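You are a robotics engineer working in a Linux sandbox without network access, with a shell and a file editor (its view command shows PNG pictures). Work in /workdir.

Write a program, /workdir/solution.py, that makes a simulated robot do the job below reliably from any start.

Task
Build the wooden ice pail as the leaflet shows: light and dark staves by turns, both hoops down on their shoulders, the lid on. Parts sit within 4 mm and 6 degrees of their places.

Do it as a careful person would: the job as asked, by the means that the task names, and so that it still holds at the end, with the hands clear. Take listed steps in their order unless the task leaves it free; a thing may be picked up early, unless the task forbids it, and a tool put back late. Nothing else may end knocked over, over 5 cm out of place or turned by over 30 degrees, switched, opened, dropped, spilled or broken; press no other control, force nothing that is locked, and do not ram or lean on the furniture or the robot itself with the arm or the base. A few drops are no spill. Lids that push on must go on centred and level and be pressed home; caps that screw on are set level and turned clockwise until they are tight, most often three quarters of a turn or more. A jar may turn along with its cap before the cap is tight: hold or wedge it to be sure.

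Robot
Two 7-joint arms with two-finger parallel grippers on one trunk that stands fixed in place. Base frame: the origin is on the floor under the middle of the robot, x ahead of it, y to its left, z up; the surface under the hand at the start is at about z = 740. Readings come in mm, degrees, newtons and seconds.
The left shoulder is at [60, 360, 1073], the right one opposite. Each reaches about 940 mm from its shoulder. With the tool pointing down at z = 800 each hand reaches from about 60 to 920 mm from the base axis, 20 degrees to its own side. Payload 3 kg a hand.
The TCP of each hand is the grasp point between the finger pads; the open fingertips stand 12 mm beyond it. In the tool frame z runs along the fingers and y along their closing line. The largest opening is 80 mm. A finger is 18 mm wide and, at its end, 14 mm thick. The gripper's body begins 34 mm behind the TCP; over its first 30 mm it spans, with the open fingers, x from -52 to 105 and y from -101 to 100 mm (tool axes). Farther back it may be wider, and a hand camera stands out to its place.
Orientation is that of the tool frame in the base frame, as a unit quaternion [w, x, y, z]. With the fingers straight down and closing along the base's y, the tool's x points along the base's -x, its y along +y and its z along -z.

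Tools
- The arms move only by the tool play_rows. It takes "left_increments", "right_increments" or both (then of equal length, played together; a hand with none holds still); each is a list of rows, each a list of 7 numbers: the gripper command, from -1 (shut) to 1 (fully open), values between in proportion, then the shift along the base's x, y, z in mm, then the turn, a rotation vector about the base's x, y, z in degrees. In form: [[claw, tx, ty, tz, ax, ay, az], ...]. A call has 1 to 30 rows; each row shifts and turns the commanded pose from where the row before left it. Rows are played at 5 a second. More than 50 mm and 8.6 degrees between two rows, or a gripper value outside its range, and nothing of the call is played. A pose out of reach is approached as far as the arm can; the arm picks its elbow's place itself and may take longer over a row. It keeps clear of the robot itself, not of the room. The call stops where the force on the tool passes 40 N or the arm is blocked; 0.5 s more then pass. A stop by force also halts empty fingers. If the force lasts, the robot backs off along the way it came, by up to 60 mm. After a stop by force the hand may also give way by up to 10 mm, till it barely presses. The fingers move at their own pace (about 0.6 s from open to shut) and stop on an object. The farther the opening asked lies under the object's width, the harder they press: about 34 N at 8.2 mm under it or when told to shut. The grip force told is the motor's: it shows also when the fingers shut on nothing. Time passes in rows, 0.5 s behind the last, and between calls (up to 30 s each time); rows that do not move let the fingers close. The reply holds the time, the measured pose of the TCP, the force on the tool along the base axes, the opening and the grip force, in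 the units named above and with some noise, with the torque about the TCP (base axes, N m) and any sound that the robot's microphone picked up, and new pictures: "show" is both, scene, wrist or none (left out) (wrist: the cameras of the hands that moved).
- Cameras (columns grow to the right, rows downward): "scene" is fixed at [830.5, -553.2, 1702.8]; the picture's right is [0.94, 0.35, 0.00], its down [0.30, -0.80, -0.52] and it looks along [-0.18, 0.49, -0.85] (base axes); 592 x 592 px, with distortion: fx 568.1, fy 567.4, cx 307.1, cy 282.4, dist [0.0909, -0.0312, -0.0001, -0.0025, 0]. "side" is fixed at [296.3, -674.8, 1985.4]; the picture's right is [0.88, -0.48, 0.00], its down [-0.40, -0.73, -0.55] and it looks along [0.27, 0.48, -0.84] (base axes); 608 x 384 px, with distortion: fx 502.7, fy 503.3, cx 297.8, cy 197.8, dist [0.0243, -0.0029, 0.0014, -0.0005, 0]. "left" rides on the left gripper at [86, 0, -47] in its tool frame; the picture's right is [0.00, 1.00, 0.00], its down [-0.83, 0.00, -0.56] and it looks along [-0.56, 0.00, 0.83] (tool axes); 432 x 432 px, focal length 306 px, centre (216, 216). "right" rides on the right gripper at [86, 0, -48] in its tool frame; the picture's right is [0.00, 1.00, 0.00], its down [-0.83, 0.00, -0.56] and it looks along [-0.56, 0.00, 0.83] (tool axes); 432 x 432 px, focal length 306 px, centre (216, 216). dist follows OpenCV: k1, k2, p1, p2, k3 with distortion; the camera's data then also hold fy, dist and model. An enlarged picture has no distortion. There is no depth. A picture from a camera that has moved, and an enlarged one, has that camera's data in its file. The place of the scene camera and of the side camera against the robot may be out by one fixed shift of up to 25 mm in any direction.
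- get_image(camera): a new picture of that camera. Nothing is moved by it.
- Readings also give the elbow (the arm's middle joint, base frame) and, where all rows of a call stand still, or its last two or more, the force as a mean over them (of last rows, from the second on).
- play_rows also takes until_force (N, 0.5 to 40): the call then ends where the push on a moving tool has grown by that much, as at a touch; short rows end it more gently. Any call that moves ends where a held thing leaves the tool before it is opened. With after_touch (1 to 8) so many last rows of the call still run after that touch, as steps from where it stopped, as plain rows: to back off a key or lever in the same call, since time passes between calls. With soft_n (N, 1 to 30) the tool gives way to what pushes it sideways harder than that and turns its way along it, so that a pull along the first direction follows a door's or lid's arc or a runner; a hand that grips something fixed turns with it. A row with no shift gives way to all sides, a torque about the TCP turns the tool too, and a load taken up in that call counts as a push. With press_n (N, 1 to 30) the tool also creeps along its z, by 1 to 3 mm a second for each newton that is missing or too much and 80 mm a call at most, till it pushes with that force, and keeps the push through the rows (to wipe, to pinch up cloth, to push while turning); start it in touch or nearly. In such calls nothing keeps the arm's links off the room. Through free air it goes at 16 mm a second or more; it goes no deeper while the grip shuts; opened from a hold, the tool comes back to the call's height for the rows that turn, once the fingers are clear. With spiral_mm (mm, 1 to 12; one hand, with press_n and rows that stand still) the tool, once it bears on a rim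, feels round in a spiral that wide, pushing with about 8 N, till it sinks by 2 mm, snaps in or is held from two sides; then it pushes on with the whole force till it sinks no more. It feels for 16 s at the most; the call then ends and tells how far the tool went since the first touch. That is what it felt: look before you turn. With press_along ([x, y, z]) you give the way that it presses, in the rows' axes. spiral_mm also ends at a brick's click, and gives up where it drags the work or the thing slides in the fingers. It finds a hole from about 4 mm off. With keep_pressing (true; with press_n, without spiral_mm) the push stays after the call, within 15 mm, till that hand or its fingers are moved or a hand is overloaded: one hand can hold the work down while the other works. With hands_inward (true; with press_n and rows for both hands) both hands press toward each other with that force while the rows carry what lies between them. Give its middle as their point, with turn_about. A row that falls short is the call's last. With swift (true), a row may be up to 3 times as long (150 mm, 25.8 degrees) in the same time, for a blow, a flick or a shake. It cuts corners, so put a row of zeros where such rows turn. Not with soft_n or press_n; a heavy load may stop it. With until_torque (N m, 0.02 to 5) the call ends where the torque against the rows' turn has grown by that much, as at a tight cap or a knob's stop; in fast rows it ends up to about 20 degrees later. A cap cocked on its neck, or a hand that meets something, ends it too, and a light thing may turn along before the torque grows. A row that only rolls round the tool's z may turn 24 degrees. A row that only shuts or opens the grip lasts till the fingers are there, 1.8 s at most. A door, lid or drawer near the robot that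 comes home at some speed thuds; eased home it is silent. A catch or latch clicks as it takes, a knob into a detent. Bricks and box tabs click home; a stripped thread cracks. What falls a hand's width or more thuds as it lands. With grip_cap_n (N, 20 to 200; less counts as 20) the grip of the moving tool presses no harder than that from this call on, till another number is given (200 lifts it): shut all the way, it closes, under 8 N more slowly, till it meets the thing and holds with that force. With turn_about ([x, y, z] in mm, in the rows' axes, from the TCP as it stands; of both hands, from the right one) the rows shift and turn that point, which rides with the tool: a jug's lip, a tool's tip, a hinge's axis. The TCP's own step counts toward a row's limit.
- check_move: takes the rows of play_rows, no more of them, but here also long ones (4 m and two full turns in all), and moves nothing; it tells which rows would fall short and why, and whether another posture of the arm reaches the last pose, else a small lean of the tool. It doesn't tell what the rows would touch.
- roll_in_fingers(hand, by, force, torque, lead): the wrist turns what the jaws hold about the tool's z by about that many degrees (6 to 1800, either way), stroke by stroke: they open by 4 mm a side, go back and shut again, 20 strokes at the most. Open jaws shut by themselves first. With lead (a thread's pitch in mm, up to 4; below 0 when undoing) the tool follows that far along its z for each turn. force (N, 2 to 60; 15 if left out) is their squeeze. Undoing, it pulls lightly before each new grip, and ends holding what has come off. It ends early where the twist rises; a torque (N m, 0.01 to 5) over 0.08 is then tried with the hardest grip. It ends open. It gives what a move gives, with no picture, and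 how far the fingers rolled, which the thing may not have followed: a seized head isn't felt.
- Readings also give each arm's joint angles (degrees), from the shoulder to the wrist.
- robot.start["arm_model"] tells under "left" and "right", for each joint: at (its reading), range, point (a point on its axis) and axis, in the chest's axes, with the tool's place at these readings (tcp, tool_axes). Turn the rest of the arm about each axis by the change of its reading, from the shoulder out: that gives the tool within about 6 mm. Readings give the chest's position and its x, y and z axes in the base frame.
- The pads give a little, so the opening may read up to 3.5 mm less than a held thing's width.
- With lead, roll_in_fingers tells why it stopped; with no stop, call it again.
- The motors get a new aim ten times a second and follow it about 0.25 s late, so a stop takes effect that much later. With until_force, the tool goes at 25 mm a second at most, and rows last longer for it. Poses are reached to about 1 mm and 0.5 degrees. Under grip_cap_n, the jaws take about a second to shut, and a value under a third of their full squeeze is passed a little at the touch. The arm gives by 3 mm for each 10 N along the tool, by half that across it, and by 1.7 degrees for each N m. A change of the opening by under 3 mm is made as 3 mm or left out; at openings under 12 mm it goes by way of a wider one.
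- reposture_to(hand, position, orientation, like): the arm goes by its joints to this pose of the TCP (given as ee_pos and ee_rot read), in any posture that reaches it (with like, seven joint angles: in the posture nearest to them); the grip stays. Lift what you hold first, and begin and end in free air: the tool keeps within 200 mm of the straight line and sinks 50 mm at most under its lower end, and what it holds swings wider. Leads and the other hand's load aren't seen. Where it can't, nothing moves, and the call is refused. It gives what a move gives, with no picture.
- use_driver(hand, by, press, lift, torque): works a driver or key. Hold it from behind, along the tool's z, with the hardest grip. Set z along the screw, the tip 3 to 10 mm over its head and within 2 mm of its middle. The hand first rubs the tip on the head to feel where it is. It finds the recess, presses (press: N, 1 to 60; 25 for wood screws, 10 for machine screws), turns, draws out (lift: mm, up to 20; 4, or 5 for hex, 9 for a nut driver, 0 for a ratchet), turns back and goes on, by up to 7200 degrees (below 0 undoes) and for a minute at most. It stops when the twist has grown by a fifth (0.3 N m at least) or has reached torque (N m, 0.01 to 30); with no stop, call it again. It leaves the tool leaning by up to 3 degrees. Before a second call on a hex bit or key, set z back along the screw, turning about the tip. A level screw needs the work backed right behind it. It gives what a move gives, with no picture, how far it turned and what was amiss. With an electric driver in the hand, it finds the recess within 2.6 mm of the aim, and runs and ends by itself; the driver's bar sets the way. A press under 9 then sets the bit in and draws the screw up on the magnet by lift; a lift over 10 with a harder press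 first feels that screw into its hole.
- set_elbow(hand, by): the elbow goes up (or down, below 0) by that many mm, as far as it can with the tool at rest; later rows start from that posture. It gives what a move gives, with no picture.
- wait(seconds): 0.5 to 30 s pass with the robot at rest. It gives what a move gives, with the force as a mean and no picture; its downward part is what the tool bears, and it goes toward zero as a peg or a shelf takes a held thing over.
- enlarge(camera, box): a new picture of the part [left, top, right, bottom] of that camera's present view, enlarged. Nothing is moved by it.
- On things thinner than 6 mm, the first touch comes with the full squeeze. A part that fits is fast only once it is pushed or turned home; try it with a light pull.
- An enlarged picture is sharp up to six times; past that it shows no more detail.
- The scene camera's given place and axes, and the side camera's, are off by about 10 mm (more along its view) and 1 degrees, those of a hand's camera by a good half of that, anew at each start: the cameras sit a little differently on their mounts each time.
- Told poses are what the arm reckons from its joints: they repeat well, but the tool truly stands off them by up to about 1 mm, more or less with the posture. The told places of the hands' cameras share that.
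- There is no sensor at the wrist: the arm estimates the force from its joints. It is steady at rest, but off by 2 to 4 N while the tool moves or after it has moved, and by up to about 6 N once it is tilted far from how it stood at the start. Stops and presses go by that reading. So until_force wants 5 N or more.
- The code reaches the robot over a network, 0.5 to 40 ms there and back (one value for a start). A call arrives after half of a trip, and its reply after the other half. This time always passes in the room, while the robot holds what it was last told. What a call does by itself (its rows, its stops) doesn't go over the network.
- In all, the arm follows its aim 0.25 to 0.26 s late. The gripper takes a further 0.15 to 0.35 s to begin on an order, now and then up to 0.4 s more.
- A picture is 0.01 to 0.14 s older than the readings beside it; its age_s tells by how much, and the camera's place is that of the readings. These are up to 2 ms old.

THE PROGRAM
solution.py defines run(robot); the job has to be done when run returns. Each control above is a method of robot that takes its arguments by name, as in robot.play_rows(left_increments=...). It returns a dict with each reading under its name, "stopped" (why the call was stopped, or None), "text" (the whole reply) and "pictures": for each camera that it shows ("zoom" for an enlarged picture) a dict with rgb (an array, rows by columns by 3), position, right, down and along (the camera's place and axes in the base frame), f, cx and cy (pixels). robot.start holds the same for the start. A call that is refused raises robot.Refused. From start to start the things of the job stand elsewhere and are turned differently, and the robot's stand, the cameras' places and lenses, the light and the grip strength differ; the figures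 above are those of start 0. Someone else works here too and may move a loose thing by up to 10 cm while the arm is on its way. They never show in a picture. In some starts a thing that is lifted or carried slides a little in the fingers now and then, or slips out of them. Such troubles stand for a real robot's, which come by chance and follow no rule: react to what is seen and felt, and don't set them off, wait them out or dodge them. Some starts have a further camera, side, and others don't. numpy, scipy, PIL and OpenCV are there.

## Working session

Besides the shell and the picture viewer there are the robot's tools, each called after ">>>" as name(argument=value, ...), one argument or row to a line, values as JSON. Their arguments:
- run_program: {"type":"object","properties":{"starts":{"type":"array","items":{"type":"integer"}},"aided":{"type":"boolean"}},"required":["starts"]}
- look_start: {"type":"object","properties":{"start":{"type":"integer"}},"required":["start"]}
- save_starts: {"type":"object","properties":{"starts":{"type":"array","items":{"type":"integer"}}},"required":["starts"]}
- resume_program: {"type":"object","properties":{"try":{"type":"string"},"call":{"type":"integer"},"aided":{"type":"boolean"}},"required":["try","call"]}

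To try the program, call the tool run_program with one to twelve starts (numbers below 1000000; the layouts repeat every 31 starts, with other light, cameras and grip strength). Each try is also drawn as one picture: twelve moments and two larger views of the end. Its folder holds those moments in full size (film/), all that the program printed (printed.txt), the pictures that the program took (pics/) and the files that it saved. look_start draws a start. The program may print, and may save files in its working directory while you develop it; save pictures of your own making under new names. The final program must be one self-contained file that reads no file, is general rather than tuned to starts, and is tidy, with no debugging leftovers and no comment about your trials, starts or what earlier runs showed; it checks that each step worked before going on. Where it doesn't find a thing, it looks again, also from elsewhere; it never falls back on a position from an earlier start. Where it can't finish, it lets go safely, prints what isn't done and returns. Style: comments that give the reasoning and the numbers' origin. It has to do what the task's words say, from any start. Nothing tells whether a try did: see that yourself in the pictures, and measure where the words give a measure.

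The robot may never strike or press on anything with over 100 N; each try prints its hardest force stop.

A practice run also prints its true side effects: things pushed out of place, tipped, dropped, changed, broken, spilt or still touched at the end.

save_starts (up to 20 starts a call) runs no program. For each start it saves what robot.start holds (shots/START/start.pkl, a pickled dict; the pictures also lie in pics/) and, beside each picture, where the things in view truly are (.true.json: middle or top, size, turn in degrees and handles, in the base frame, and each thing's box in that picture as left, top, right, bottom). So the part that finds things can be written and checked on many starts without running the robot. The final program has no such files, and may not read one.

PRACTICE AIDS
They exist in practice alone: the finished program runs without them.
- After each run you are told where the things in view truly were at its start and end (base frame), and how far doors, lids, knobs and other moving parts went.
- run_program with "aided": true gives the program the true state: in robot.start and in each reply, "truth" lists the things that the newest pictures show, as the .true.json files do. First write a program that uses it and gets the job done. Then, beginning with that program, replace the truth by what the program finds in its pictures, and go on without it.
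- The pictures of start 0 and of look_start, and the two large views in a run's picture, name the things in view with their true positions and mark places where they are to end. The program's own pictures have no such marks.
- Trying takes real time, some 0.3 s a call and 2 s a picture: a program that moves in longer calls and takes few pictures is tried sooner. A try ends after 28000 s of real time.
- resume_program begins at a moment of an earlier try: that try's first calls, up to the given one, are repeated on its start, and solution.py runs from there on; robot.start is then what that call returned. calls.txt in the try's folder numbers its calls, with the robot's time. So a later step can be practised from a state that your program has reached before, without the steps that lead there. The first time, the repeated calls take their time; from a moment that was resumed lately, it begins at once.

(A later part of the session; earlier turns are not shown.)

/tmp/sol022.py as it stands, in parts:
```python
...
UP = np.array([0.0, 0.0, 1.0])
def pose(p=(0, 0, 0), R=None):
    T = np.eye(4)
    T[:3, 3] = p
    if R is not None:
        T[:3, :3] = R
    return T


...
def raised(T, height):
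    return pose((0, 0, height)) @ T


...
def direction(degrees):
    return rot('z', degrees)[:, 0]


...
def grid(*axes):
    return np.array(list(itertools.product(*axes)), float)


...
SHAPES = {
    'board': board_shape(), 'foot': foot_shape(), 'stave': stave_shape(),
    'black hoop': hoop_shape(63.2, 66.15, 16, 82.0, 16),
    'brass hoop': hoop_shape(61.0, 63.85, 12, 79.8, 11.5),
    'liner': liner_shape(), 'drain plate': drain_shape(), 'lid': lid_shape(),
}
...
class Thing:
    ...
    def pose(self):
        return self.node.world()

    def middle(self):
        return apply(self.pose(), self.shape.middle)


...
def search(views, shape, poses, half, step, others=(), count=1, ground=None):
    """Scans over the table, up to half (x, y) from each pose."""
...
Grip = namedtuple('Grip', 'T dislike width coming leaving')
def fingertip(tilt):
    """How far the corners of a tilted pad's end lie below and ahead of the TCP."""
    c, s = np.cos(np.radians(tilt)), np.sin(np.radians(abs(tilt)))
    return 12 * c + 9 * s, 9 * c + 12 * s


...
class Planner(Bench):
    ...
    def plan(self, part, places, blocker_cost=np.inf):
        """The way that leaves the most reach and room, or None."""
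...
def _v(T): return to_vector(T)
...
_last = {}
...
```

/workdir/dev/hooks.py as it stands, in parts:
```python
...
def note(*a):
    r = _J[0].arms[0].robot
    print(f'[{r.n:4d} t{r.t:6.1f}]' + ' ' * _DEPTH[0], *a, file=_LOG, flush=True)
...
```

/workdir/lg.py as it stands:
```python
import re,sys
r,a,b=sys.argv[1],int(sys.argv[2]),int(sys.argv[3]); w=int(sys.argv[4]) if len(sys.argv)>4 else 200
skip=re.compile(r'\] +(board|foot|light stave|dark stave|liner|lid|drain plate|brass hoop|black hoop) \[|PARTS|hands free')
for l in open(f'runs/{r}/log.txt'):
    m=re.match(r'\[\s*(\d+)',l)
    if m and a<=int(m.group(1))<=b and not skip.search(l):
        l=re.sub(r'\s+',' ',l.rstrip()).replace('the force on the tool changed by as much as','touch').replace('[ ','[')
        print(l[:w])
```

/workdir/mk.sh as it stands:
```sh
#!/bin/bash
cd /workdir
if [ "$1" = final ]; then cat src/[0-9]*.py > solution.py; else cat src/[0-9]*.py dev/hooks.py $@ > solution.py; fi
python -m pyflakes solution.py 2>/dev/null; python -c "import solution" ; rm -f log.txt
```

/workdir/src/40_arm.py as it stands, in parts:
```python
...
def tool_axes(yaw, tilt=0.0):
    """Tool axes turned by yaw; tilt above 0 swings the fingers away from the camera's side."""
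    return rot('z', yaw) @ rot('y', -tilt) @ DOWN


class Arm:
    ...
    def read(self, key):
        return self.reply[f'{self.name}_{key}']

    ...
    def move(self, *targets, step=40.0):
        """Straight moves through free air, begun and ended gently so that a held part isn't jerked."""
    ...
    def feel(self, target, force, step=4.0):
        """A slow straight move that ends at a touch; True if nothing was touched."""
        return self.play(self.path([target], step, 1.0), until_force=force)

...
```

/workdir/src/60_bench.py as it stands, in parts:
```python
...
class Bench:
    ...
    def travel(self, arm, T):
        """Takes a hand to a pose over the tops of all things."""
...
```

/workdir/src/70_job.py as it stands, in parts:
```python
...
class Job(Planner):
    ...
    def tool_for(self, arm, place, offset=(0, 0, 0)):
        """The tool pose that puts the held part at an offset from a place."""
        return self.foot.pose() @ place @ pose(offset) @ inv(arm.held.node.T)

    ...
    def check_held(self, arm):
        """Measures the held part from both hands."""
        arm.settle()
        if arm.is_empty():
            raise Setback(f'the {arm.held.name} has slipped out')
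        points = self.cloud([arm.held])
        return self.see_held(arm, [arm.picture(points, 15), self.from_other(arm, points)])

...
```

View /workdir/v/a.png

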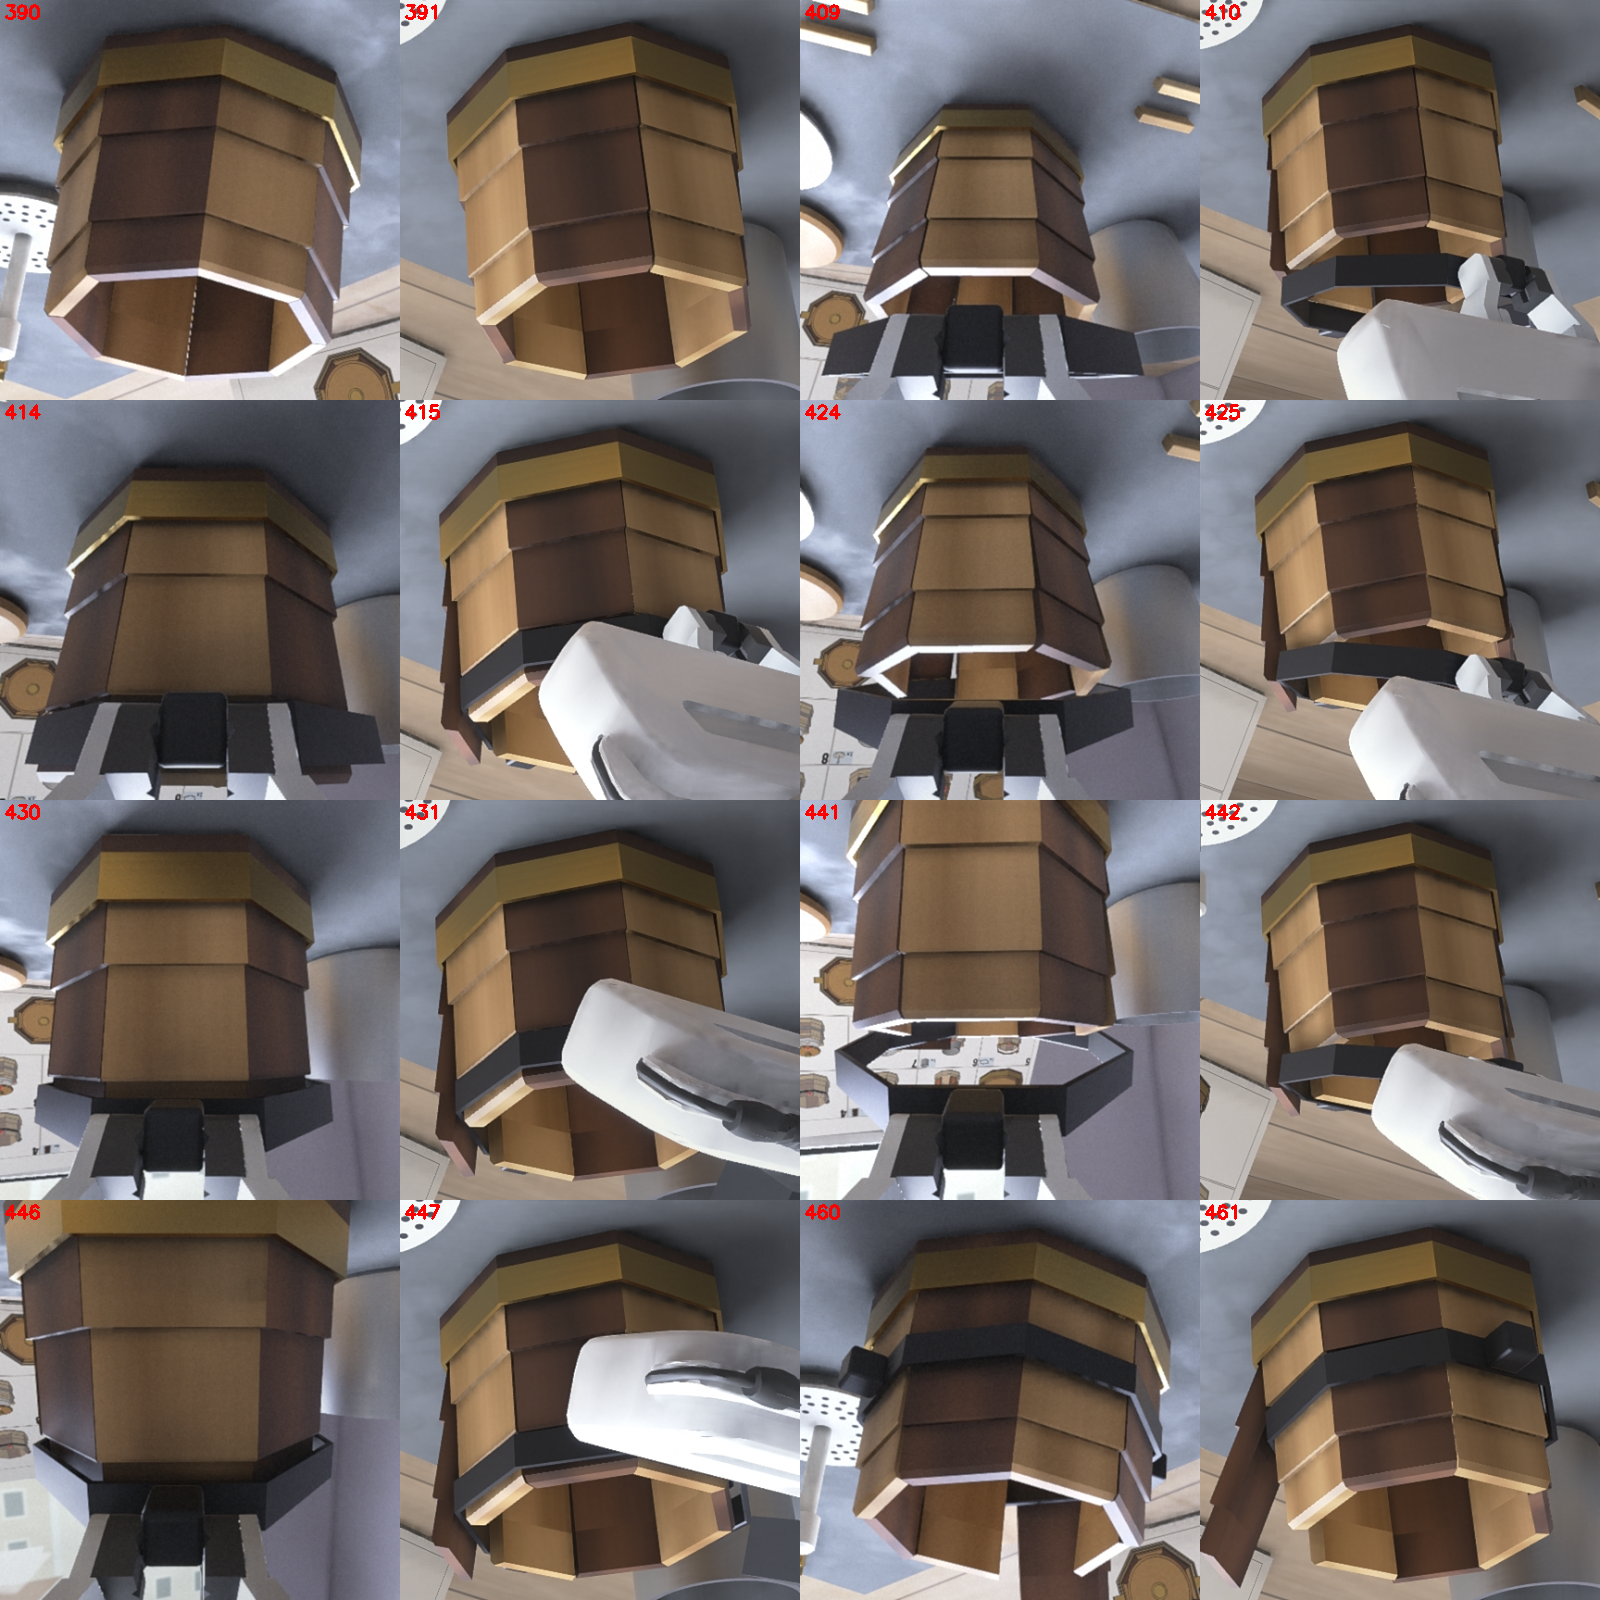

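```bash
cd /workdir && cat dev/hooks.py; cat rs.sh; cat dev/drop.py dev/drop3.py; cut -c1-200 runs/026_start62/calls.txt | sed -n 355,380p
```

```text
# ======== DEV HOOKS ========
import pickle, time as _time, traceback, os, functools
np.set_printoptions(precision=2, suppress=True, linewidth=170)
_T0 = _time.time(); _LOG = open('log.txt', 'w'); _N = [0]; _J = [None]; _DEPTH = [0]
def note(*a):
    r = _J[0].arms[0].robot
    print(f'[{r.n:4d} t{r.t:6.1f}]' + ' ' * _DEPTH[0], *a, file=_LOG, flush=True)
class Rec:
    def __init__(s, r): s.r = r; s.start = r.start; s.Refused = r.Refused; s.n = 0; s.t = 0; s.truth = None; s.pics = []; s.elbow = 0; s.relbow = 0
    def __getattr__(s, n):
        f = getattr(s.r, n)
        def g(**k):
            s.n += 1
            try: o = f(**k)
            except s.Refused as e: note('REFUSED', n, str(e)[:300]); raise
            s.t = o.get('time', s.t) or s.t
            if 'left_elbow' in o: s.elbow = max(s.elbow, o['left_elbow'][1]); s.relbow = min(s.relbow, o['right_elbow'][1])
            if o.get('truth'): s.truth = o['truth']
            if n in ('get_image', 'enlarge'): s.pics.append((s.n, list(o['pictures'].values())[0]))
            if o.get('stopped'):
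                h = 'left' if 'left_increments' in k else 'right'
                note('STOP', o['stopped'][10:75], o.get(h + '_contact_force'), o.get(h + '_ee_pos'), 'w', o.get(h + '_grip_width'), *([o.get(h + '_elbow'), o.get(h + '_joint angles')] if 'asked' not in o['stopped'] else []), [l for l in o['text'].split('\n') if 'sound' in l or 'heard' in l])
            elif n == 'check_move' and 'every row' not in o['text']: note('check', o['text'][:200].replace('\n', ' '))
            elif 'text' in o and n == 'play_rows':
                ex = [l for l in o['text'].split('\n') if any(w in l for w in ('sound', 'heard', 'short'))]
                if ex: note('TEXT', ex)
            return o
        return g
_CASES = []
def _overlay(view, things, others, tag, n):
    j = _J[0]; r = j.arms[0].robot; arm = [a for a in j.arms if a.mount is view.mount][0]
    _CASES.append(dict(n=n, tag=tag, pic=view.index, tool=view.tool.T.copy(), mount=view.mount.T.copy(), arm=arm.name, width=arm.width(), subject=j.things().index(things[0]),
                       things=[(t.name, t.kind, t.pose().copy(), t.seat) for t in j.things()]))
    k = 1.5
    im = cv2.resize(view.rgb, None, fx=k, fy=k, interpolation=cv2.INTER_CUBIC)
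    for t in things:
        e = view.edges_of(t, others)
        if len(e[0]) < 3: continue
        m = Match(view, t, e, 2, 1)
        u = view.pixels(apply(inv(view.camera()) @ t.pose(), e[0]))
        for p, h in zip(u, m.hits):
            cv2.circle(im, tuple(int(round(v * 16)) for v in (p + 0.5) * k - 0.5), 14, (0, 255, 0) if h else (255, 0, 0), -1, cv2.LINE_AA, 4)
    cv2.imwrite(f'o{n:04d}_{tag}.jpg', im[::-1, ::-1, ::-1], [cv2.IMWRITE_JPEG_QUALITY, 85])
def _v(T): return to_vector(T)
def _wrap(cls, name, after=None, before=None):
    if not hasattr(cls, name): return
    f = getattr(cls, name)
    @functools.wraps(f)
    def g(self, *a, **k):
        if before: before(self, *a, **k)
        _DEPTH[0] += 1
        try: r = f(self, *a, **k)
        except Setback as e:
            if not getattr(e, 'noted', 0): note('SETBACK in', name, e, _sups()); e.noted = 1; _flush(_J[0], _J[0].things(), 'fail') if _J[0].things() else 0
            raise
        finally: _DEPTH[0] -= 1
        if after: after(self, r, *a, **k)
        return r
    setattr(cls, name, g)
_last = {}
_pic = Arm.picture
def _picture(self, *a, **k):
    v = _pic(self, *a, **k); v.index = len(self.robot.pics) - 1; _last.setdefault('views', []).append((self.robot.n, v)); return v
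Arm.picture = _picture
_sup = support
def support(*a, **k):
    r = _sup(*a, **k); _last.setdefault('sup', []).append(round(float(r), 2)); return r
def _sups():
    s = _last.pop('sup', []); return s if len(s) < 9 else s[:4] + ['..'] + s[-4:]
def _after_measure(s, r, arm, held_too):
    p = arm.held; place = _last['place']
    note('meas', held_too, 'off', _v(inv(s.foot.pose() @ place) @ p.pose()), 'inhand', _v(p.node.T @ inv(_last['grip0'])), 'foot', _v(s.foot.pose())[[0, 1, 2, 5]], _sups(), 'F', arm.read('contact_force'))
    _flush(s, [p] + s.pail(), 'meas')
def _flush(s, things, tag):
    for n, v in _last.pop('views', []): _overlay(v, things, s.things(), tag, n)
def _after_look(s, r, arm, part, views):
    note('look', part.name, r, _v(part.pose()), _sups())
    _flush(s, [part], 'look')
def _after_lift(s, r, plan):
    arm, part = plan.arm, plan.part
    if not r: return note('take: moved')
    note('took', part.name, 'w', arm.width(), 'f', arm.read('finger_force'), 'inhand', _v(part.node.T @ inv(_last['grip0'])), _sups(), 'F', arm.read('contact_force'))
    _flush(s, [part], 'took')
def _after_inspect(s, r, part, place):
    note('inspect', part.name, _v(inv(s.foot.pose() @ place) @ part.pose()), 'foot', _v(s.foot.pose())[[0, 1, 2, 5]], _sups())
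    _flush(s, [part] + [p for p in s.pail() if p is not part], 'insp')
def _after_lower(s, r, arm, place):
    note('lower', r, 'off', _v(inv(s.foot.pose() @ place) @ arm.held.pose()), 'F', arm.read('contact_force'), arm.read('wrist_torque'))
def _after_plan(s, r, part, places, *a):
    if not r: note('plan none', part.name); return
    arm, grip, place = r.arm, r.grip.T, r.place; _last['grip0'] = inv(grip); _last['place'] = place
    pick, put = part.pose() @ grip, s.foot.pose() @ place @ grip
    note('plan', part.name, arm.name, 'cost %.1f' % r.cost, 'slot %.0f' % heading(place[:3, 0]), (s.foot.pose() @ place)[:2, 3], 'yaw %.0f>%.0f' % (arm.angles(pick)[0], arm.angles(put)[0]), 'tilt %.0f>%.0f' % (180 - lean(pick), -arm.angles(put)[1][1]), 'stretch %.0f %.0f' % (arm.stretch(pick), arm.stretch(put)), [b.name for b in r.blockers])
def _after_survey(s, r):
    for t in s.things(): note(t.name, _v(t.pose()))
    _flush(s, s.things(), 'survey')
def _checkpoint(s, part):
    robots = [a.robot for a in s.arms]; replies = [a.reply for a in s.arms]
    for a in s.arms: a.robot = a.reply = None
    state = {'mounts': [a.mount.T for a in s.arms], 'claws': [a.claw for a in s.arms], 'things': [(t.name, t.kind, t.node.T, t.seat) for t in s.things()]}
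    for a, r, q in zip(s.arms, robots, replies): a.robot, a.reply = r, q
    pickle.dump(state, open(f'state{robots[0].n:04d}.pkl', 'wb'))
    note('=== add', part.name)
_wrap(Job, 'measure', _after_measure); _wrap(Job, 'look_at', _after_look); _wrap(Job, 'take', _after_lift); _wrap(Job, 'lift'); _wrap(Job, 'rescue', None, lambda s, p: note('RESCUE', p.name, _v(p.pose()), 'lean %.0f' % lean(p.pose()))); _wrap(Job, 'put_back', None, lambda s, a: note('put back')); _wrap(Job, 'add'); _wrap(Job, 'draw_pail', None, lambda s, p, w: note('draw to', _v(w[0])[5], _v(w[-1]), 'from', _v(s.foot.pose()))); _wrap(Job, 'set_aside', lambda s, r, p, *a: (note('set aside', p.name, _v(p.pose()), _sups()), _flush(s, [p], 'aside'))); _wrap(Job, 'free_hands', lambda s, r: note('hands free')); _wrap(Job, 'look_round', _after_survey); _wrap(Job, 'inspect', _after_inspect); _wrap(Job, 'reach_for'); _wrap(Job, 'plan', _after_plan)
_wrap(Job, 'survey', _after_survey); _wrap(Job, 'advance', None, _checkpoint)
_wrap(Job, 'calibrate', lambda s, r: note('calib', r, [_v(inv(TOLD_MOUNT) @ a.mount.T) for a in s.arms], _v(s.foot.pose()), _sups()))
_wrap(Job, 'find_foot', lambda s, r, v: note('foot', r and _v(r.pose()), _sups()))
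_wrap(Job, 'find_board', lambda s, r, v: note('board', r and _v(r.pose()), _sups()))
_wrap(Job, 'find_staves', lambda s, r, v: note('staves', r, _sups()))
_wrap(Job, 'find', lambda s, r, p, *a, **k: note('find', p.name, r, _v(p.pose()), sorted(_last.pop('sup', []))[::-1][:6]))
_wrap(Job, 'lower', _after_lower)
_wrap(Arm, 'reposture', lambda s, r, T, *a: note('swung', s.name, r, T[:3, 3], s.read('joint angles'), s.read('elbow')) if abs(T[0, 3] - 500) > 0.01 or not r else 0)
_wrap(Job, 'find_again', lambda s, r, p, v: note('again', p.name, 'LOST' if p.lost else 'found', p.middle(), 'lean %.0f' % lean(p.pose()), 'xz %.2f' % p.pose()[2, 0], sorted(_last.pop('sup', []))[::-1][:6]), lambda s, p, v: _last.pop('sup', 0))
_wrap(Job, 'hand_over', lambda s, r, a: note('handed', r.width(), r.read('contact_force'), _v(r.held.node.T @ r.grip.T)), lambda s, a: note('hand over from', a.name, _v(a.grip.T), 'to', _v(second_grip(a.grip).T)))
_wrap(Job, 'check_held', lambda s, r, a: (note('check held', r, _v(a.held.node.T @ a.grip.T), _sups(), 'w', a.width()), _flush(s, [a.held], 'held')))
_wrap(Arm, 'trim', lambda s, r: note('trimmed', _v(inv(s.aim) @ s.at)), lambda s: note('trim', _v(inv(s.aim) @ s.at)))
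_wrap(Job, 'set_down', lambda s, r, a, p: note('set down'))
def _parts_support(s, views):
    ms = pair_up(list(itertools.product(views, s.pail()[1:])), s.things(), 2, 1)
    note('PARTS', ' '.join('%s %.2f/%d' % (p.name[:2], _sup(ms, p), sum(m.share.sum() for m in ms if m.thing is p)) for p in s.pail()[1:]))
_wrap(Job, 'off_the_pail', lambda s, r, v: _last.pop('sup', 0), _parts_support)
_init = Job.__init__
def _job_init(self, robot):
    _J[0] = self; _init(self, robot)
Job.__init__ = _job_init
_run = run
def run(robot):
    r = Rec(robot)
    try: _run(r)
    except Exception: traceback.print_exc(); note(traceback.format_exc())
    finally:
        pickle.dump(r.pics, open('pics.pkl', 'wb')); pickle.dump(_CASES, open('cases.pkl', 'wb'))
        print('calls', r.n, 'pics', len(r.pics), 'robot time', r.t, 'real %.0f' % (_time.time() - _T0), 'cpu %.0f' % _time.process_time(), 'elbows', r.elbow, r.relbow)
#!/bin/bash
# rs.sh RUN CALL [extra]
cd /workdir; f=$(printf "/workdir/runs/$1/state%04d.pkl" $2)
python - "$f" <<'PY'
import sys,pickle,base64
b=base64.b64encode(open(sys.argv[1],'rb').read()).decode()
s=open('/workdir/dev/resume_t.py').read().replace("pickle.load(open('STATEFILE', 'rb'))",f"pickle.loads(__import__('base64').b64decode('{b}'))")
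open('/workdir/dev/resume.py','w').write(s)
PY
./mk.sh dev/resume.py $3

# ---- deliberate drops (development only)
_rng = np.random.default_rng(int(abs(hash(str(_time.time()))) % 1e9)); _DROP = {}
_play = Arm.play
def _drop_play(self, poses, **o):
    if _DROP.get('arm') is self:
        _DROP['call'] += 1
        if _DROP['call'] == _DROP['at']:
            r = min(int(_DROP['frac'] * len(poses)), len(poses) - 1, 26); poses = poses[:r + 3]; rows = self.rows(poses)
            for row in rows[r:]: row[0] = (self.width() + 8) / 40 - 1
            self.reply = self.robot.play_rows(**{self.name + '_increments': rows}); self.at = self.aim = self.measured()
            self.play([self.aim]) if not _DROP.clear() else 0
            note('DROPPED', self.held.name, 'near', poses[r][:3, 3])
            raise Setback('dropped on purpose')
    return _play(self, poses, **o)
Arm.play = _drop_play
_lift = Job.lift
def _drop_lift(self, arm):
    p = arm.held; p.drops = getattr(p, 'drops', 0); _DROP.clear()
    if _rng.random() < drop_chance(self, p):
        p.drops += 1
        _DROP.update(arm=arm, call=0, at=2 if _rng.random() < LIFT_SHARE else 3, frac=_rng.uniform(0.05, 0.95))
    _lift(self, arm)
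Job.lift = _drop_lift
LIFT_SHARE = 0.3
def drop_chance(s, p): return 0.7 if p.kind != 'stave' and p.drops < 1 and len(s.pail()) > 8 else 0
355 541.7 s wait
356 541.7 s get_image
357 543.9 s play_rows
358 545.1 s play_rows
359 546.8 s play_rows
360 549.5 s play_rows
361 552.7 s play_rows
362 553.7 s wait
363 553.8 s get_image
364 554.4 s enlarge
365 556.6 s play_rows
366 559.1 s play_rows
367 560.1 s wait
368 560.2 s enlarge
369 560.9 s enlarge
370 563.0 s play_rows
371 563.8 s play_rows
372 566.0 s play_rows
373 566.9 s play_rows
374 567.9 s play_rows
375 570.2 s play_rows
376 570.9 s play_rows
377 572.0 s wait
378 572.0 s get_image
379 572.8 s enlarge
380 575.1 s play_rows
```

```bash
cd /workdir && cat > dev/short.py <<'E'

TRIES = 1
_adv = Job.advance
def _adv2(s, p):
    global TRIES
    TRIES = 1 if p.kind == 'black hoop' else 14
    return _adv(s, p)
Job.advance = _adv2
TRIES = 14
E
./mk.sh dev/short.py
```

```text
(no output)
```

>>> run_program(
  starts=[62],
)

```text
start 62: the program ran to its end; ended at 630 s after 416 calls; force stops 0; side effects: none; picture: runs/027_start62/film.png
truly, at the start (base frame, mm): pail foot middle [770.0, -28.0, 764.0], turned -90.0 degrees; light stave middle [625.0, 77.0, 804.0], turned -90.0 degrees; dark stave middle [624.0, -133.0, 804.0], turned -90.0 degrees; light stave middle [625.0, 160.0, 804.0], turned -90.0 degrees; dark stave middle [624.0, -216.0, 804.0], turned -90.0 degrees; light stave middle [625.0, 243.0, 804.0], turned -90.0 degrees; dark stave middle [624.0, -299.0, 804.0], turned -90.0 degrees; light stave middle [625.0, 326.0, 804.0], turned -90.0 degrees; dark stave middle [624.0, -382.0, 804.0], turned -90.0 degrees; black hoop middle [794.0, 369.0, 757.0], turned 37.0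 degrees; brass hoop middle [754.0, -393.0, 755.0], turned 165.0 degrees; steel liner middle [779.0, 141.0, 801.0], turned 82.0 degrees; drain plate middle [718.0, -193.0, 793.0], turned -90.0 degrees; pail lid middle [836.0, -210.0, 770.0], turned -177.0 degrees; grey work board middle [740.0, -28.0, 750.0], turned -90.0 degrees; door lever middle [389.0, 622.0, 1021.0], turned to -0.0 degrees (shut 0.0, open 40.0)
truly, at the end (base frame, mm): pail foot middle [730.0, -35.0, 764.0], turned -75.0 degrees; light stave middle [673.0, -49.0, 814.0], turned -75.0 degrees; dark stave middle [679.0, -5.0, 814.0], turned -120.0 degrees; light stave middle [715.0, 22.0, 814.0], turned -165.0 degrees; dark stave middle [700.0, -84.0, 814.0], turned -30.0 degrees; light stave middle [744.0, -89.0, 814.0], turned 15.0 degrees; dark stave middle [799.0, -74.0, 823.0], turned 60.0 degrees; light stave middle [785.0, -19.0, 814.0], turned 105.0 degrees; dark stave middle [760.0, 17.0, 814.0], turned 150.0 degrees; black hoop middle [729.0, -32.0, 812.0], turned 15.0 degrees; brass hoop middle [754.0, -393.0, 755.0], turned 165.0 degrees; steel liner middle [787.0, 140.0, 801.0], turned 72.0 degrees; drain plate middle [718.0, -193.0, 793.0], turned -90.0 degrees; pail lid middle [836.0, -210.0, 770.0], turned -177.0 degrees
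truly, parts that move: door lever turns from 0 (shut) to 40 (open) degrees: -0 at the start, -0 to -0 on the way, -0 at the end
Setback: the black hoop is not seen in its place.
Not finished: the black hoop is not seen in its place.  Not on the pail: black hoop, brass hoop, liner, drain plate, lid
calls 416 pics 89 robot time 630.2 real 725 cpu 61 elbows 424.9 -407.0
```

```bash
cd /workdir && python lg.py 027_start62 335 420 260; grep -h "meas True" runs/022_*/log.txt | head -0; for f in runs/022_*/log.txt; do awk '/=== add (black|brass) hoop/{h=$0} /=== add (liner|light|dark|drain|lid)/{h=""} h&&/(plan |took|meas True)/{print}' $f | awk '/plan/{p=$0;n=0} /took/{t=$0} /meas/{n++; if(n==1){match(p,/plan [a-z]+ hoop [a-z]+/);a=substr(p,RSTART,RLENGTH);match(p,/tilt [0-9>-]+/);b=substr(p,RSTART,RLENGTH);match(t,/f [0-9.]+/);c=substr(t,RSTART,RLENGTH);match($0,/inhand \[[^]]*\]/);print a,b,c,substr($0,RSTART,RLENGTH)}}' ; done
```

```text
[340 t 520.8] STOP row 8 (right hand): touch [0.7, 1.7, 0.8] [749.9, 20.1, 863.6] w 7.6 []
[340 t 520.8] lower True off [-0.34 -0.16 0.05 0.04 0.18 -0.05] F [0.7, 1.7, 0.8] [-0.14, 0.0, 0.09]
[348 t 531.5] === add black hoop
[350 t 531.5] plan black hoop left cost 33.4 slot 0 [720.29 -28.17] yaw 37>14 tilt 12>12 stretch 565 600 []
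[354 t 539.2] look black hoop True [793.77 367.69 749.26 -0.15 -0.05 37.13] [0.71, 0.71]
[358 t 546.6] look black hoop True [793.79 367.66 749.24 -0.13 0.01 37.05] [0.7, 0.69]
[360 t 550.2] took black hoop w 15.8 f 22.9 inhand [-0.03 -0.42 0.2 0.03 0.24 -0.02] [] F [0.0, 1.3, 2.0]
[374 t 572.0] STOP row 7 (left hand): touch w [-2.4, 3.8, 1.3] [645.3, -49.9, 859.5] w 15.8 []
[374 t 572.0] lower False off [-0.8 -0.21 41.12 -0.55 -0.42 0.21] F [-2.4, 3.8, 1.3] [-0.28, 0.19, 0.17]
[389 t 590.5] STOP row 7 (left hand): touch w [-0.5, 3.3, 2.3] [647.8, -53.3, 859.0] w 15.8 []
[389 t 590.5] lower False off [-1.76 1.28 42.01 0.02 -0.12 0.51] F [-0.5, 3.3, 2.3] [-0.29, 0.36, 0.17]
[406 t 615.2] STOP row 9 (left hand): touch w [2.5, 2.4, 0.6] [649.6, -56.6, 814.8] w 15.8 []
[406 t 615.2] lower True off [-0.39 -0.75 -1.38 0.05 0.08 -0.11] F [2.5, 2.4, 0.6] [-0.05, 0.24, -0.07]
[414 t 626.9] SETBACK in inspect the black hoop is not seen in its place [0.71, 0.54, 0.7]
plan black hoop left tilt 12>12 f 26.2 inhand [-1.42  0.01 -0.83  0.03  1.13 -0.14]
plan brass hoop right tilt 0>0 f 27.3 inhand [ 0.14  0.25  0.48  0.19 -0.43 -0.16]
plan black hoop left tilt 14>12 f 37.7 inhand [-0.53  0.05 -0.27 -0.4   0.52 -0.19]
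plan brass hoop right tilt 0>-0 f 38.3 inhand [ 1.17  0.04 -0.43 -0.12  0.21  0.23]
plan black hoop left tilt 12>12 f 34.3 inhand [-0.66  0.13  1.25 -0.11 -0.31  0.07]
plan brass hoop right tilt 0>0 f 34.0 inhand [ 0.01  0.09  0.8  -0.07  0.15 -0.02]
plan black hoop left tilt 12>12 f 34.0 inhand [ 0.22 -0.17  0.68  0.17  0.16  0.04]
plan brass hoop right tilt 0>-0 f 34.3 inhand [-0.86  0.04 -0.22  0.23  0.14  0.04]
plan black hoop left tilt 12>12 f 38.1 inhand [-0.32  0.04 -0.1   0.01  3.49  0.04]
plan brass hoop right tilt 0>-0 f 38.2 inhand [-0.8   0.1  -0.61  0.26  0.11  0.03]
plan black hoop left tilt 11>12 f 34.0 inhand [ 0.08 -0.12 -0.12  0.28  0.26 -0.04]
plan brass hoop right tilt 1>-0 f 33.6 inhand [-0.56 -0.   -1.05  0.14 -0.29  0.14]
plan black hoop left tilt 12>12 f 30.3 inhand [-1.98 -0.18 -0.04  0.15  0.14  0.22]
plan brass hoop right tilt 0>-0 f 30.9 inhand [-0.54 -0.05 -0.64 -0.12 -0.71  0.1 ]
plan black hoop left tilt 12>12 f 27.4 inhand [-0.13  0.13  0.26 -0.3   0.32 -0.11]
plan brass hoop right tilt 0>-0 f 26.7 inhand [-0.28  0.11 -0.33  0.07 -0.07  0.12]
plan black hoop left tilt 12>12 f 25.4 inhand [ 0.67  0.14  0.14 -0.02  3.46 -0.02]
plan brass hoop right tilt 0>0 f 26.0 inhand [-0.62  0.1  -0.29 -0.15  0.03  0.06]
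plan black hoop left tilt 13>12 f 31.8 inhand [-0.37  0.11  0.62 -0.14  0.35 -0.04]
plan brass hoop right tilt 1>0 f 31.9 inhand [ 1.1  -0.04  1.68 -0.28 -0.27  0.24]
plan black hoop left tilt 12>12 f 30.6 inhand [-1.22 -0.08 -0.31  0.07  0.91  0.08]
plan brass hoop right tilt 0>-0 f 29.9 inhand [ 0.02 -0.06 -0.2   0.19 -0.06  0.07]
```

```bash
cd /workdir && cat lg.py; awk '{n=substr($0,2,4)+0} n>=358 && n<=416' runs/027_start62/log.txt | cut -c1-250; grep -h "took black" runs/*/log.txt | sed 's/.*f \([0-9.]*\) inhand.*/\1/' | sort -n | tr '\n' ' '
```

```text
import re,sys
r,a,b=sys.argv[1],int(sys.argv[2]),int(sys.argv[3]); w=int(sys.argv[4]) if len(sys.argv)>4 else 200
skip=re.compile(r'\] +(board|foot|light stave|dark stave|liner|lid|drain plate|brass hoop|black hoop) \[|PARTS|hands free')
for l in open(f'runs/{r}/log.txt'):
    m=re.match(r'\[\s*(\d+)',l)
    if m and a<=int(m.group(1))<=b and not skip.search(l):
        l=re.sub(r'\s+',' ',l.rstrip()).replace('the force on the tool changed by as much as','touch').replace('[ ','[')
        print(l[:w])
[ 358 t 546.6]    look black hoop True [793.79 367.66 749.24  -0.13   0.01  37.05] [0.7, 0.69]
[ 360 t 550.2]   took black hoop w 15.8 f 22.9 inhand [-0.03 -0.42  0.2   0.03  0.24 -0.02] [] F [0.0, 1.3, 2.0]
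[ 366 t 559.1]    meas True off [-4.18  1.94 76.78 -0.36 10.73  0.63] inhand [-0.87 -0.06  0.4   0.28 11.27  0.04] foot [720.5  -29.27 749.57  13.22] [0.83, 0.73, 0.18, 0.79, 0.78] F [-1.8, 2.7, 1.4]
[ 371 t 565.7]    meas True off [-3.47  2.01 45.03 -0.41  1.49 -0.51] inhand [-0.47 -0.16  0.06  0.31 13.18  0.09] foot [722.59 -30.07 750.34  13.95] [0.65, 0.57, 0.67, 0.4] F [-3.6, 3.2, 0.8]
[ 374 t 572.0]    STOP  row 7 (left hand): the force on the tool changed by as much as w [-2.4, 3.8, 1.3] [645.3, -49.9, 859.5] w 15.8 []
[ 374 t 572.0]   lower False off [-0.8  -0.21 41.12 -0.55 -0.42  0.21] F [-2.4, 3.8, 1.3] [-0.28, 0.19, 0.17]
[ 381 t 578.0]    meas True off [-4.57  3.02 68.41  1.17 18.11 -1.4 ] inhand [-1.42  0.08  0.61  0.09 30.57  0.06] foot [723.53 -32.08 749.33  15.13] [0.56, 0.43, 0.17, 0.75, 0.73] F [4.1, 1.3, -4.2]
[ 386 t 584.7]    meas True off [-4.63  2.59 44.68  0.25  2.06  0.6 ] inhand [-0.99  0.06  0.56  0.03 32.66 -0.01] foot [726.78 -33.72 748.71  14.39] [0.78, 0.71, 0.61, 0.43] F [-0.9, 3.0, 2.0]
[ 389 t 590.5]    STOP  row 7 (left hand): the force on the tool changed by as much as w [-0.5, 3.3, 2.3] [647.8, -53.3, 859.0] w 15.8 []
[ 389 t 590.5]   lower False off [-1.76  1.28 42.01  0.02 -0.12  0.51] F [-0.5, 3.3, 2.3] [-0.29, 0.36, 0.17]
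[ 396 t 596.3]    meas True off [-3.67  0.49 65.8   0.57 19.47 -0.78] inhand [-2.87  0.1   1.88 -0.27 51.66 -0.16] foot [727.34 -34.51 748.9   15.07] [0.61, 0.54, 0.23, 0.64, 0.65] F [3.5, 2.3, -3.0]
[ 401 t 605.0]    meas True off [ 0.09  0.83 44.28  0.15  1.83  0.28] inhand [-2.74  0.11  2.77 -0.1  53.45 -0.11] foot [729.45 -35.47 748.68  14.41] [0.81, 0.7, 0.65, 0.41] F [2.3, 1.4, 1.3]
[ 406 t 615.2]    STOP  row 9 (left hand): the force on the tool changed by as much as w [2.5, 2.4, 0.6] [649.6, -56.6, 814.8] w 15.8 []
[ 406 t 615.2]   lower True off [-0.39 -0.75 -1.38  0.05  0.08 -0.11] F [2.5, 2.4, 0.6] [-0.05, 0.24, -0.07]
[ 414 t 626.9]    SETBACK in inspect the black hoop is not seen in its place [0.71, 0.54, 0.7]
[ 416 t 630.2] hands free
20.3 20.4 20.5 20.8 22.9 22.9 23.3 25.4 26.0 26.2 26.3 27.0 27.4 27.4 30.3 30.6 31.8 32.1 33.5 33.9 34.0 34.0 34.1 34.3 34.7 36.1 37.7 37.9 38.1 38.3 38.6 42.1 42.1 43.7 44.9 45.1 45.5 
```

```bash
cd /workdir && cat > dev/droop.py <<'E'
import glob,re,sys
rows=[]
for f in sorted(glob.glob('/workdir/runs/*/log.txt')):
    cur=None
    for l in open(f):
        m=re.search(r't\s*([\d.]+)\] +took (black hoop|brass hoop|liner|lid|drain plate) w ([\d.]+) f ([\d.]+)',l)
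        if m: cur=[m.group(2),float(m.group(4)),f.split('/')[-2],float(m.group(1)),[]]; rows.append(cur); continue
        if 'took' in l or '=== add' in l: cur=None
        m=re.search(r't\s*([\d.]+)\] +meas True .*inhand \[([^\]]*)\]',l)
        if m and cur: cur[4].append('%.0fs:%.1f'%(float(m.group(1))-cur[3],float(m.group(2).split()[4])))
        if cur and 'lower ' in l and 'off' in l: cur[4].append('T' if 'lower True' in l else 'F')
        if cur and 'SETBACK' in l: cur[4].append('SB')
        if cur and 'DROPPED' in l: cur[4].append('drop')
for k in sys.argv[1:]:
    for r in sorted([r for r in rows if r[0].startswith(k) and r[1]<29],key=lambda r:r[1]): print(r[0],r[1],r[2],' '.join(r[4]))
E
python dev/droop.py black brass liner
```

```text
black hoop 20.3 025_start50 drop SB
black hoop 20.4 025_start50 9s:20.2 F 18s:39.4 F SB SB
black hoop 20.5 019_start11 9s:0.9 15s:1.2 T
black hoop 20.8 025_start50 11s:10.5 18s:12.6 T
black hoop 22.9 019_start14 8s:-0.1 14s:0.0 T
black hoop 22.9 027_start62 9s:11.3 16s:13.2 F 28s:30.6 34s:32.7 F 46s:51.7 55s:53.5 T SB
black hoop 23.3 018_start14 8s:0.1 15s:0.1 T
black hoop 25.4 022_start58 10s:3.5 16s:4.1 T
black hoop 26.0 025_start38 11s:4.0 17s:4.3 T
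black hoop 26.2 022_start33 9s:1.1 14s:1.4 T
black hoop 26.3 025_start54 drop SB
black hoop 27.0 025_start31 8s:0.6 14s:0.9 T
black hoop 27.4 022_start57 12s:0.3 17s:0.5 T
black hoop 27.4 025_start31 drop SB
brass hoop 20.6 025_start50 drop SB
brass hoop 20.8 019_start11 10s:0.4 15s:0.3 T
brass hoop 21.1 025_start50 9s:0.5 14s:1.4 T
brass hoop 22.7 018_start14 SB
brass hoop 23.0 019_start14 8s:-0.0 14s:-0.1 T
brass hoop 23.6 018_start14 8s:0.0 14s:-0.1 T
brass hoop 25.9 025_start38 drop SB
brass hoop 26.0 022_start58 10s:0.0 16s:-0.1 T SB
brass hoop 26.7 022_start57 9s:-0.1 15s:-0.1 T
brass hoop 27.0 025_start31 7s:-0.1 12s:-0.3 T
brass hoop 27.3 022_start33 9s:-0.4 14s:-0.5 T
brass hoop 27.4 025_start31 drop SB
liner 20.6 021_start11 
liner 21.0 025_start50 7s:0.1 13s:0.1 T
liner 21.1 019_start11 
liner 21.3 019_start11 8s:0.0 13s:0.1 T
liner 21.3 025_start50 drop SB
liner 22.8 018_start14 7s:-0.2 13s:-0.2 T
liner 23.0 019_start14 8s:-0.2 13s:-0.2 T
liner 23.0 021_start14 
liner 25.5 022_start58 8s:0.1 13s:0.2 T
liner 25.6 025_start38 drop SB
liner 26.8 022_start57 
liner 26.8 025_start31 7s:0.0 13s:-0.0 T
liner 27.0 025_start31 drop SB
liner 27.2 022_start33 8s:0.1 14s:-0.0 T
liner 27.2 022_start57 8s:0.1 14s:0.0 T
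liner 28.8 021_start25 
```

```bash
cd /workdir && cp -r src /tmp/src_bak5 && cat dev/resume_t.py && cat > dev/x1.py <<'E'

_mv = Arm.move
def _slow_move(self, *t, step=40.0):
    if self.held and self.held.kind.endswith('hoop'): step = 12.0
    return _mv(self, *t, step=step)
Arm.move = _slow_move
_lift0 = Job.lift
def _lift1(s, arm):
    _lift0(s, arm); s.check_held(arm); arm.robot.wait(seconds=10); s.check_held(arm)
    T = s.tool_for(arm, _last['place'], (0, 0, 160))
    s.travel(arm, T); s.check_held(arm)
    for step in (12, 25, 40):
        _mv(arm, raised(arm.aim, 100), step=step); s.check_held(arm)
        _mv(arm, raised(arm.aim, -100), step=step); s.check_held(arm)
    raise SystemError
Job.lift = _lift1
E
./rs.sh 027_start62 348 dev/x1.py
```

```text
def _resume(s):
    st = pickle.load(open('STATEFILE', 'rb'))
    for a, T, c in zip(s.arms, st['mounts'], st['claws']): a.mount.T = T; a.claw = c
    ts = [Part(n, k, T) for n, k, T, seat in st['things']]
    s.board, s.foot, s.parts = ts[0], ts[1], ts[2:]
    for t, (n, k, T, seat) in zip(ts, st['things']):
        t.seat = seat
        if seat is not None: t.put(seat, SEATED, s.foot.node)
Job.survey = _resume
```

>>> resume_program(
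  try="027_start62",
  call=348,
)

```text
start 62: the program ran to its end; ended at 707 s after 96 calls; force stops 0; side effects: pail liner is still touched; picture: runs/028_start62/film.png
truly, at the start (base frame, mm): pail foot middle [770.0, -28.0, 764.0], turned -90.0 degrees; light stave middle [625.0, 77.0, 804.0], turned -90.0 degrees; dark stave middle [624.0, -133.0, 804.0], turned -90.0 degrees; light stave middle [625.0, 160.0, 804.0], turned -90.0 degrees; dark stave middle [624.0, -216.0, 804.0], turned -90.0 degrees; light stave middle [625.0, 243.0, 804.0], turned -90.0 degrees; dark stave middle [624.0, -299.0, 804.0], turned -90.0 degrees; light stave middle [625.0, 326.0, 804.0], turned -90.0 degrees; dark stave middle [624.0, -382.0, 804.0], turned -90.0 degrees; black hoop middle [794.0, 369.0, 757.0], turned 37.0 degrees; brass hoop middle [754.0, -393.0, 755.0], turned 165.0 degrees; steel liner middle [779.0, 141.0, 801.0], turned 82.0 degrees; drain plate middle [718.0, -193.0, 793.0], turned -90.0 degrees; pail lid middle [836.0, -210.0, 770.0], turned -177.0 degrees; grey work board middle [740.0, -28.0, 750.0], turned -90.0 degrees; door lever middle [389.0, 622.0, 1021.0], turned to -0.0 degrees (shut 0.0, open 40.0)
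truly, at the end (base frame, mm): pail foot middle [721.0, -28.0, 764.0], turned -76.0 degrees; light stave middle [664.0, -42.0, 814.0], turned -76.0 degrees; dark stave middle [672.0, 3.0, 814.0], turned -121.0 degrees; light stave middle [707.0, 29.0, 814.0], turned -166.0 degrees; dark stave middle [690.0, -78.0, 814.0], turned -31.0 degrees; light stave middle [735.0, -85.0, 814.0], turned 14.0 degrees; dark stave middle [771.0, -58.0, 814.0], turned 59.0 degrees; light stave middle [778.0, -14.0, 814.0], turned 103.0 degrees; dark stave middle [751.0, 22.0, 814.0], turned 148.0 degrees; black hoop middle [779.0, 296.0, 757.0], turned 33.0 degrees; brass hoop middle [754.0, -393.0, 755.0], turned 165.0 degrees; steel liner middle [624.0, -133.0, 972.0], turned 78.0 degrees; drain plate middle [718.0, -193.0, 793.0], turned -90.0 degrees; pail lid middle [836.0, -210.0, 770.0], turned -177.0 degrees; grey work board middle [740.0, -28.0, 750.0], turned -90.0 degrees
truly, parts that move: door lever turns from 0 (shut) to 40 (open) degrees: -0 at the start, -0 to -0 on the way, -0 at the end
Setback: the left arm was stopped on its way: stopped in row 13 (left hand): the held thing left the tool; the commanded pose is now the measured one.
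Traceback (most recent call last):
  File "solution.py", line 2174, in run
    try: _run(r)
         ~~~~^^^
  File "solution.py", line 2033, in run
    trouble = job.build()
  File "solution.py", line 2023, in build
    self.advance(self.to_do()[0])
    ~~~~~~~~~~~~^^^^^^^^^^^^^^^^^
  File "solution.py", line 2097, in g
    try: r = f(self, *a, **k)
             ~^^^^^^^^^^^^^^^
  File "solution.py", line 2003, in advance
    return self.set_aside(plan.blockers[0], self.hand_room(plan, STAVE_HEIGHT + 10))
           ~~~~~~~~~~~~~~^^^^^^^^^^^^^^^^^^^^^^^^^^^^^^^^^^^^^^^^^^^^^^^^^^^^^^^^^^^
  File "solution.py", line 2097, in g
    try: r = f(self, *a, **k)
             ~^^^^^^^^^^^^^^^
  File "solution.py", line 1899, in set_aside
    self.lift(plan.arm)
    ~~~~~~~~~^^^^^^^^^^
  File "solution.py", line 2202, in _lift1
    raise SystemError
SystemError
calls 96 pics 32 robot time 706.9 real 689 cpu 62 elbows 424.9 -378.1
```

```bash
cd /workdir && grep -v PARTS runs/028_start62/log.txt | grep -E "took|check held|STOP|SETB|again|plan|TEXT" | cut -c1-220
```

```text
[   2 t   0.0]  plan black hoop left cost 33.4 slot 0 [720.29 -28.17] yaw 37>14 tilt 12>12 stretch 565 600 []
[  12 t 549.6]   took black hoop w 15.8 f 23.0 inhand [ 0.46  0.45  0.42  0.17 -0.24  0.32] [] F [-1.0, 0.9, 0.1]
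[  17 t 556.3]   check held True [-1.51  0.01  1.07 -0.11 11.36 -0.02] [0.16, 0.71, 0.34] w 15.8
[  21 t 568.9]   check held True [-1.39  0.02  0.96 -0.15 11.41 -0.06] [0.7, 0.6] w 15.8
[  22 t 572.7]   STOP  row 13 (left hand): the held thing left the tool; the commanded  [0.3, 2.4, -0.4] [711.6, 239.8, 966.6] w 0.0 [262.0, 383.2, 1329.2] [-19.9, 25.7, 35.1, 107.3, -35.2, 45.3, 67.1] ['heard: thud']
[  22 t 572.7]   SETBACK in add the left arm was stopped on its way: stopped in row 13 (left hand): the held thing left the tool; the commanded pose is now the measured one []
[  47 t 607.2]  again black hoop found [779.24 296.04 756.22] lean 0 xz 0.00 [0.7, 0.7, 0.64, 0.63, 0.63, 0.63]
[  48 t 607.2]  plan black hoop left cost 65.1 slot -90 [720.36 -28.58] yaw 33>-76 tilt 12>12 stretch 557 603 ['liner']
[  49 t 607.2]   plan liner left cost 0.1 slot -14 [ 624.35 -133.94] yaw -85>-90 tilt 1>-0 stretch 621 626 []
[  59 t 655.6]   took liner w 2.6 f 23.5 inhand [-0.05  0.43 -0.25 -0.07  0.05  0.08] [] F [-1.1, 1.1, 2.7]
[  64 t 660.9]   check held True [ 0.95  0.19 -0.54  0.71  0.42 -0.  ] [0.57, 0.57] w 2.6
[  68 t 673.8]   check held True [ 0.92  0.19 -0.53  0.76  0.41 -0.  ] [0.55, 0.55] w 2.6
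[  72 t 678.7]   check held True [ 0.85  0.08 -0.45  0.46  0.27 -0.  ] [0.72, 0.72] w 2.6
[  76 t 684.3]   check held True [ 0.99 -0.07 -0.53  0.34  0.37 -0.  ] [0.58, 0.45] w 2.6
[  80 t 689.9]   check held True [ 0.79  0.05 -0.41  0.47  0.26 -0.  ] [0.7, 0.7] w 2.6
[  84 t 694.1]   check held True [ 0.83 -0.08 -0.43  0.28  0.32 -0.  ] [0.58, 0.43] w 2.6
[  88 t 698.6]   check held True [ 0.99 -0.02 -0.61  0.51  0.26 -0.  ] [0.68, 0.68] w 2.6
[  92 t 703.0]   check held True [ 0.83 -0.06 -0.33  0.32  0.49 -0.  ] [0.59, 0.59] w 2.6
[  96 t 706.9]   check held True [ 0.89  0.05 -0.53  0.47  0.23 -0.  ] [0.71, 0.71] w 2.6
    return self.set_aside(plan.blockers[0], self.hand_room(plan, STAVE_HEIGHT + 10))
    self.lift(plan.arm)
```

```bash
cd /workdir && cat > dev/x1.py <<'E'

_g0 = grips
def grips(kind, fallen=False):
    if kind != 'black hoop': yield from _g0(kind, fallen); return
    for yaw, tilt in grid((0, 180), (10,)):
        below, ahead = fingertip(tilt)
        at = -(SHAPES[kind].outer + 1.2 + ahead) * direction(yaw) + (below + 1.0) * UP
        yield Grip(pose(at, tool_axes(yaw, tilt)), 1.0 * tilt, 16, 32, 26)
_jw = Arm.jaws
def _jaws(arm, o):
    if o == 0:
        d = _last['part'].middle() - arm.aim[:3, 3]; d[2] = 0; d /= norm(d)
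        arm.feel(pose(2.4 * d) @ arm.aim, 7, 1.2)
        arm.feel(raised(arm.aim, -1.2), 7, 1.2)
        note('before shut', _v(inv(_last['part'].pose() @ inv(_last['grip0'])) @ arm.at), arm.read('contact_force'))
    _jw(arm, o)
Arm.jaws = _jaws
_tk = Job.take
def _take(s, plan):
    _last['part'] = plan.part; return _tk(s, plan)
Job.take = _take
_lift0 = Job.lift
def _lift1(s, arm):
    _lift0(s, arm); s.check_held(arm)
    for step in (12, 25, 40, 48):
        arm.move(raised(arm.aim, 100), step=step); s.check_held(arm)
        arm.move(raised(arm.aim, -100), step=step); s.check_held(arm)
    raise SystemError
Job.lift = _lift1
def _stop(s): raise SystemError
Job.free_hands = _stop
E
./rs.sh 027_start62 348 dev/x1.py
```

```text
(no output)
```

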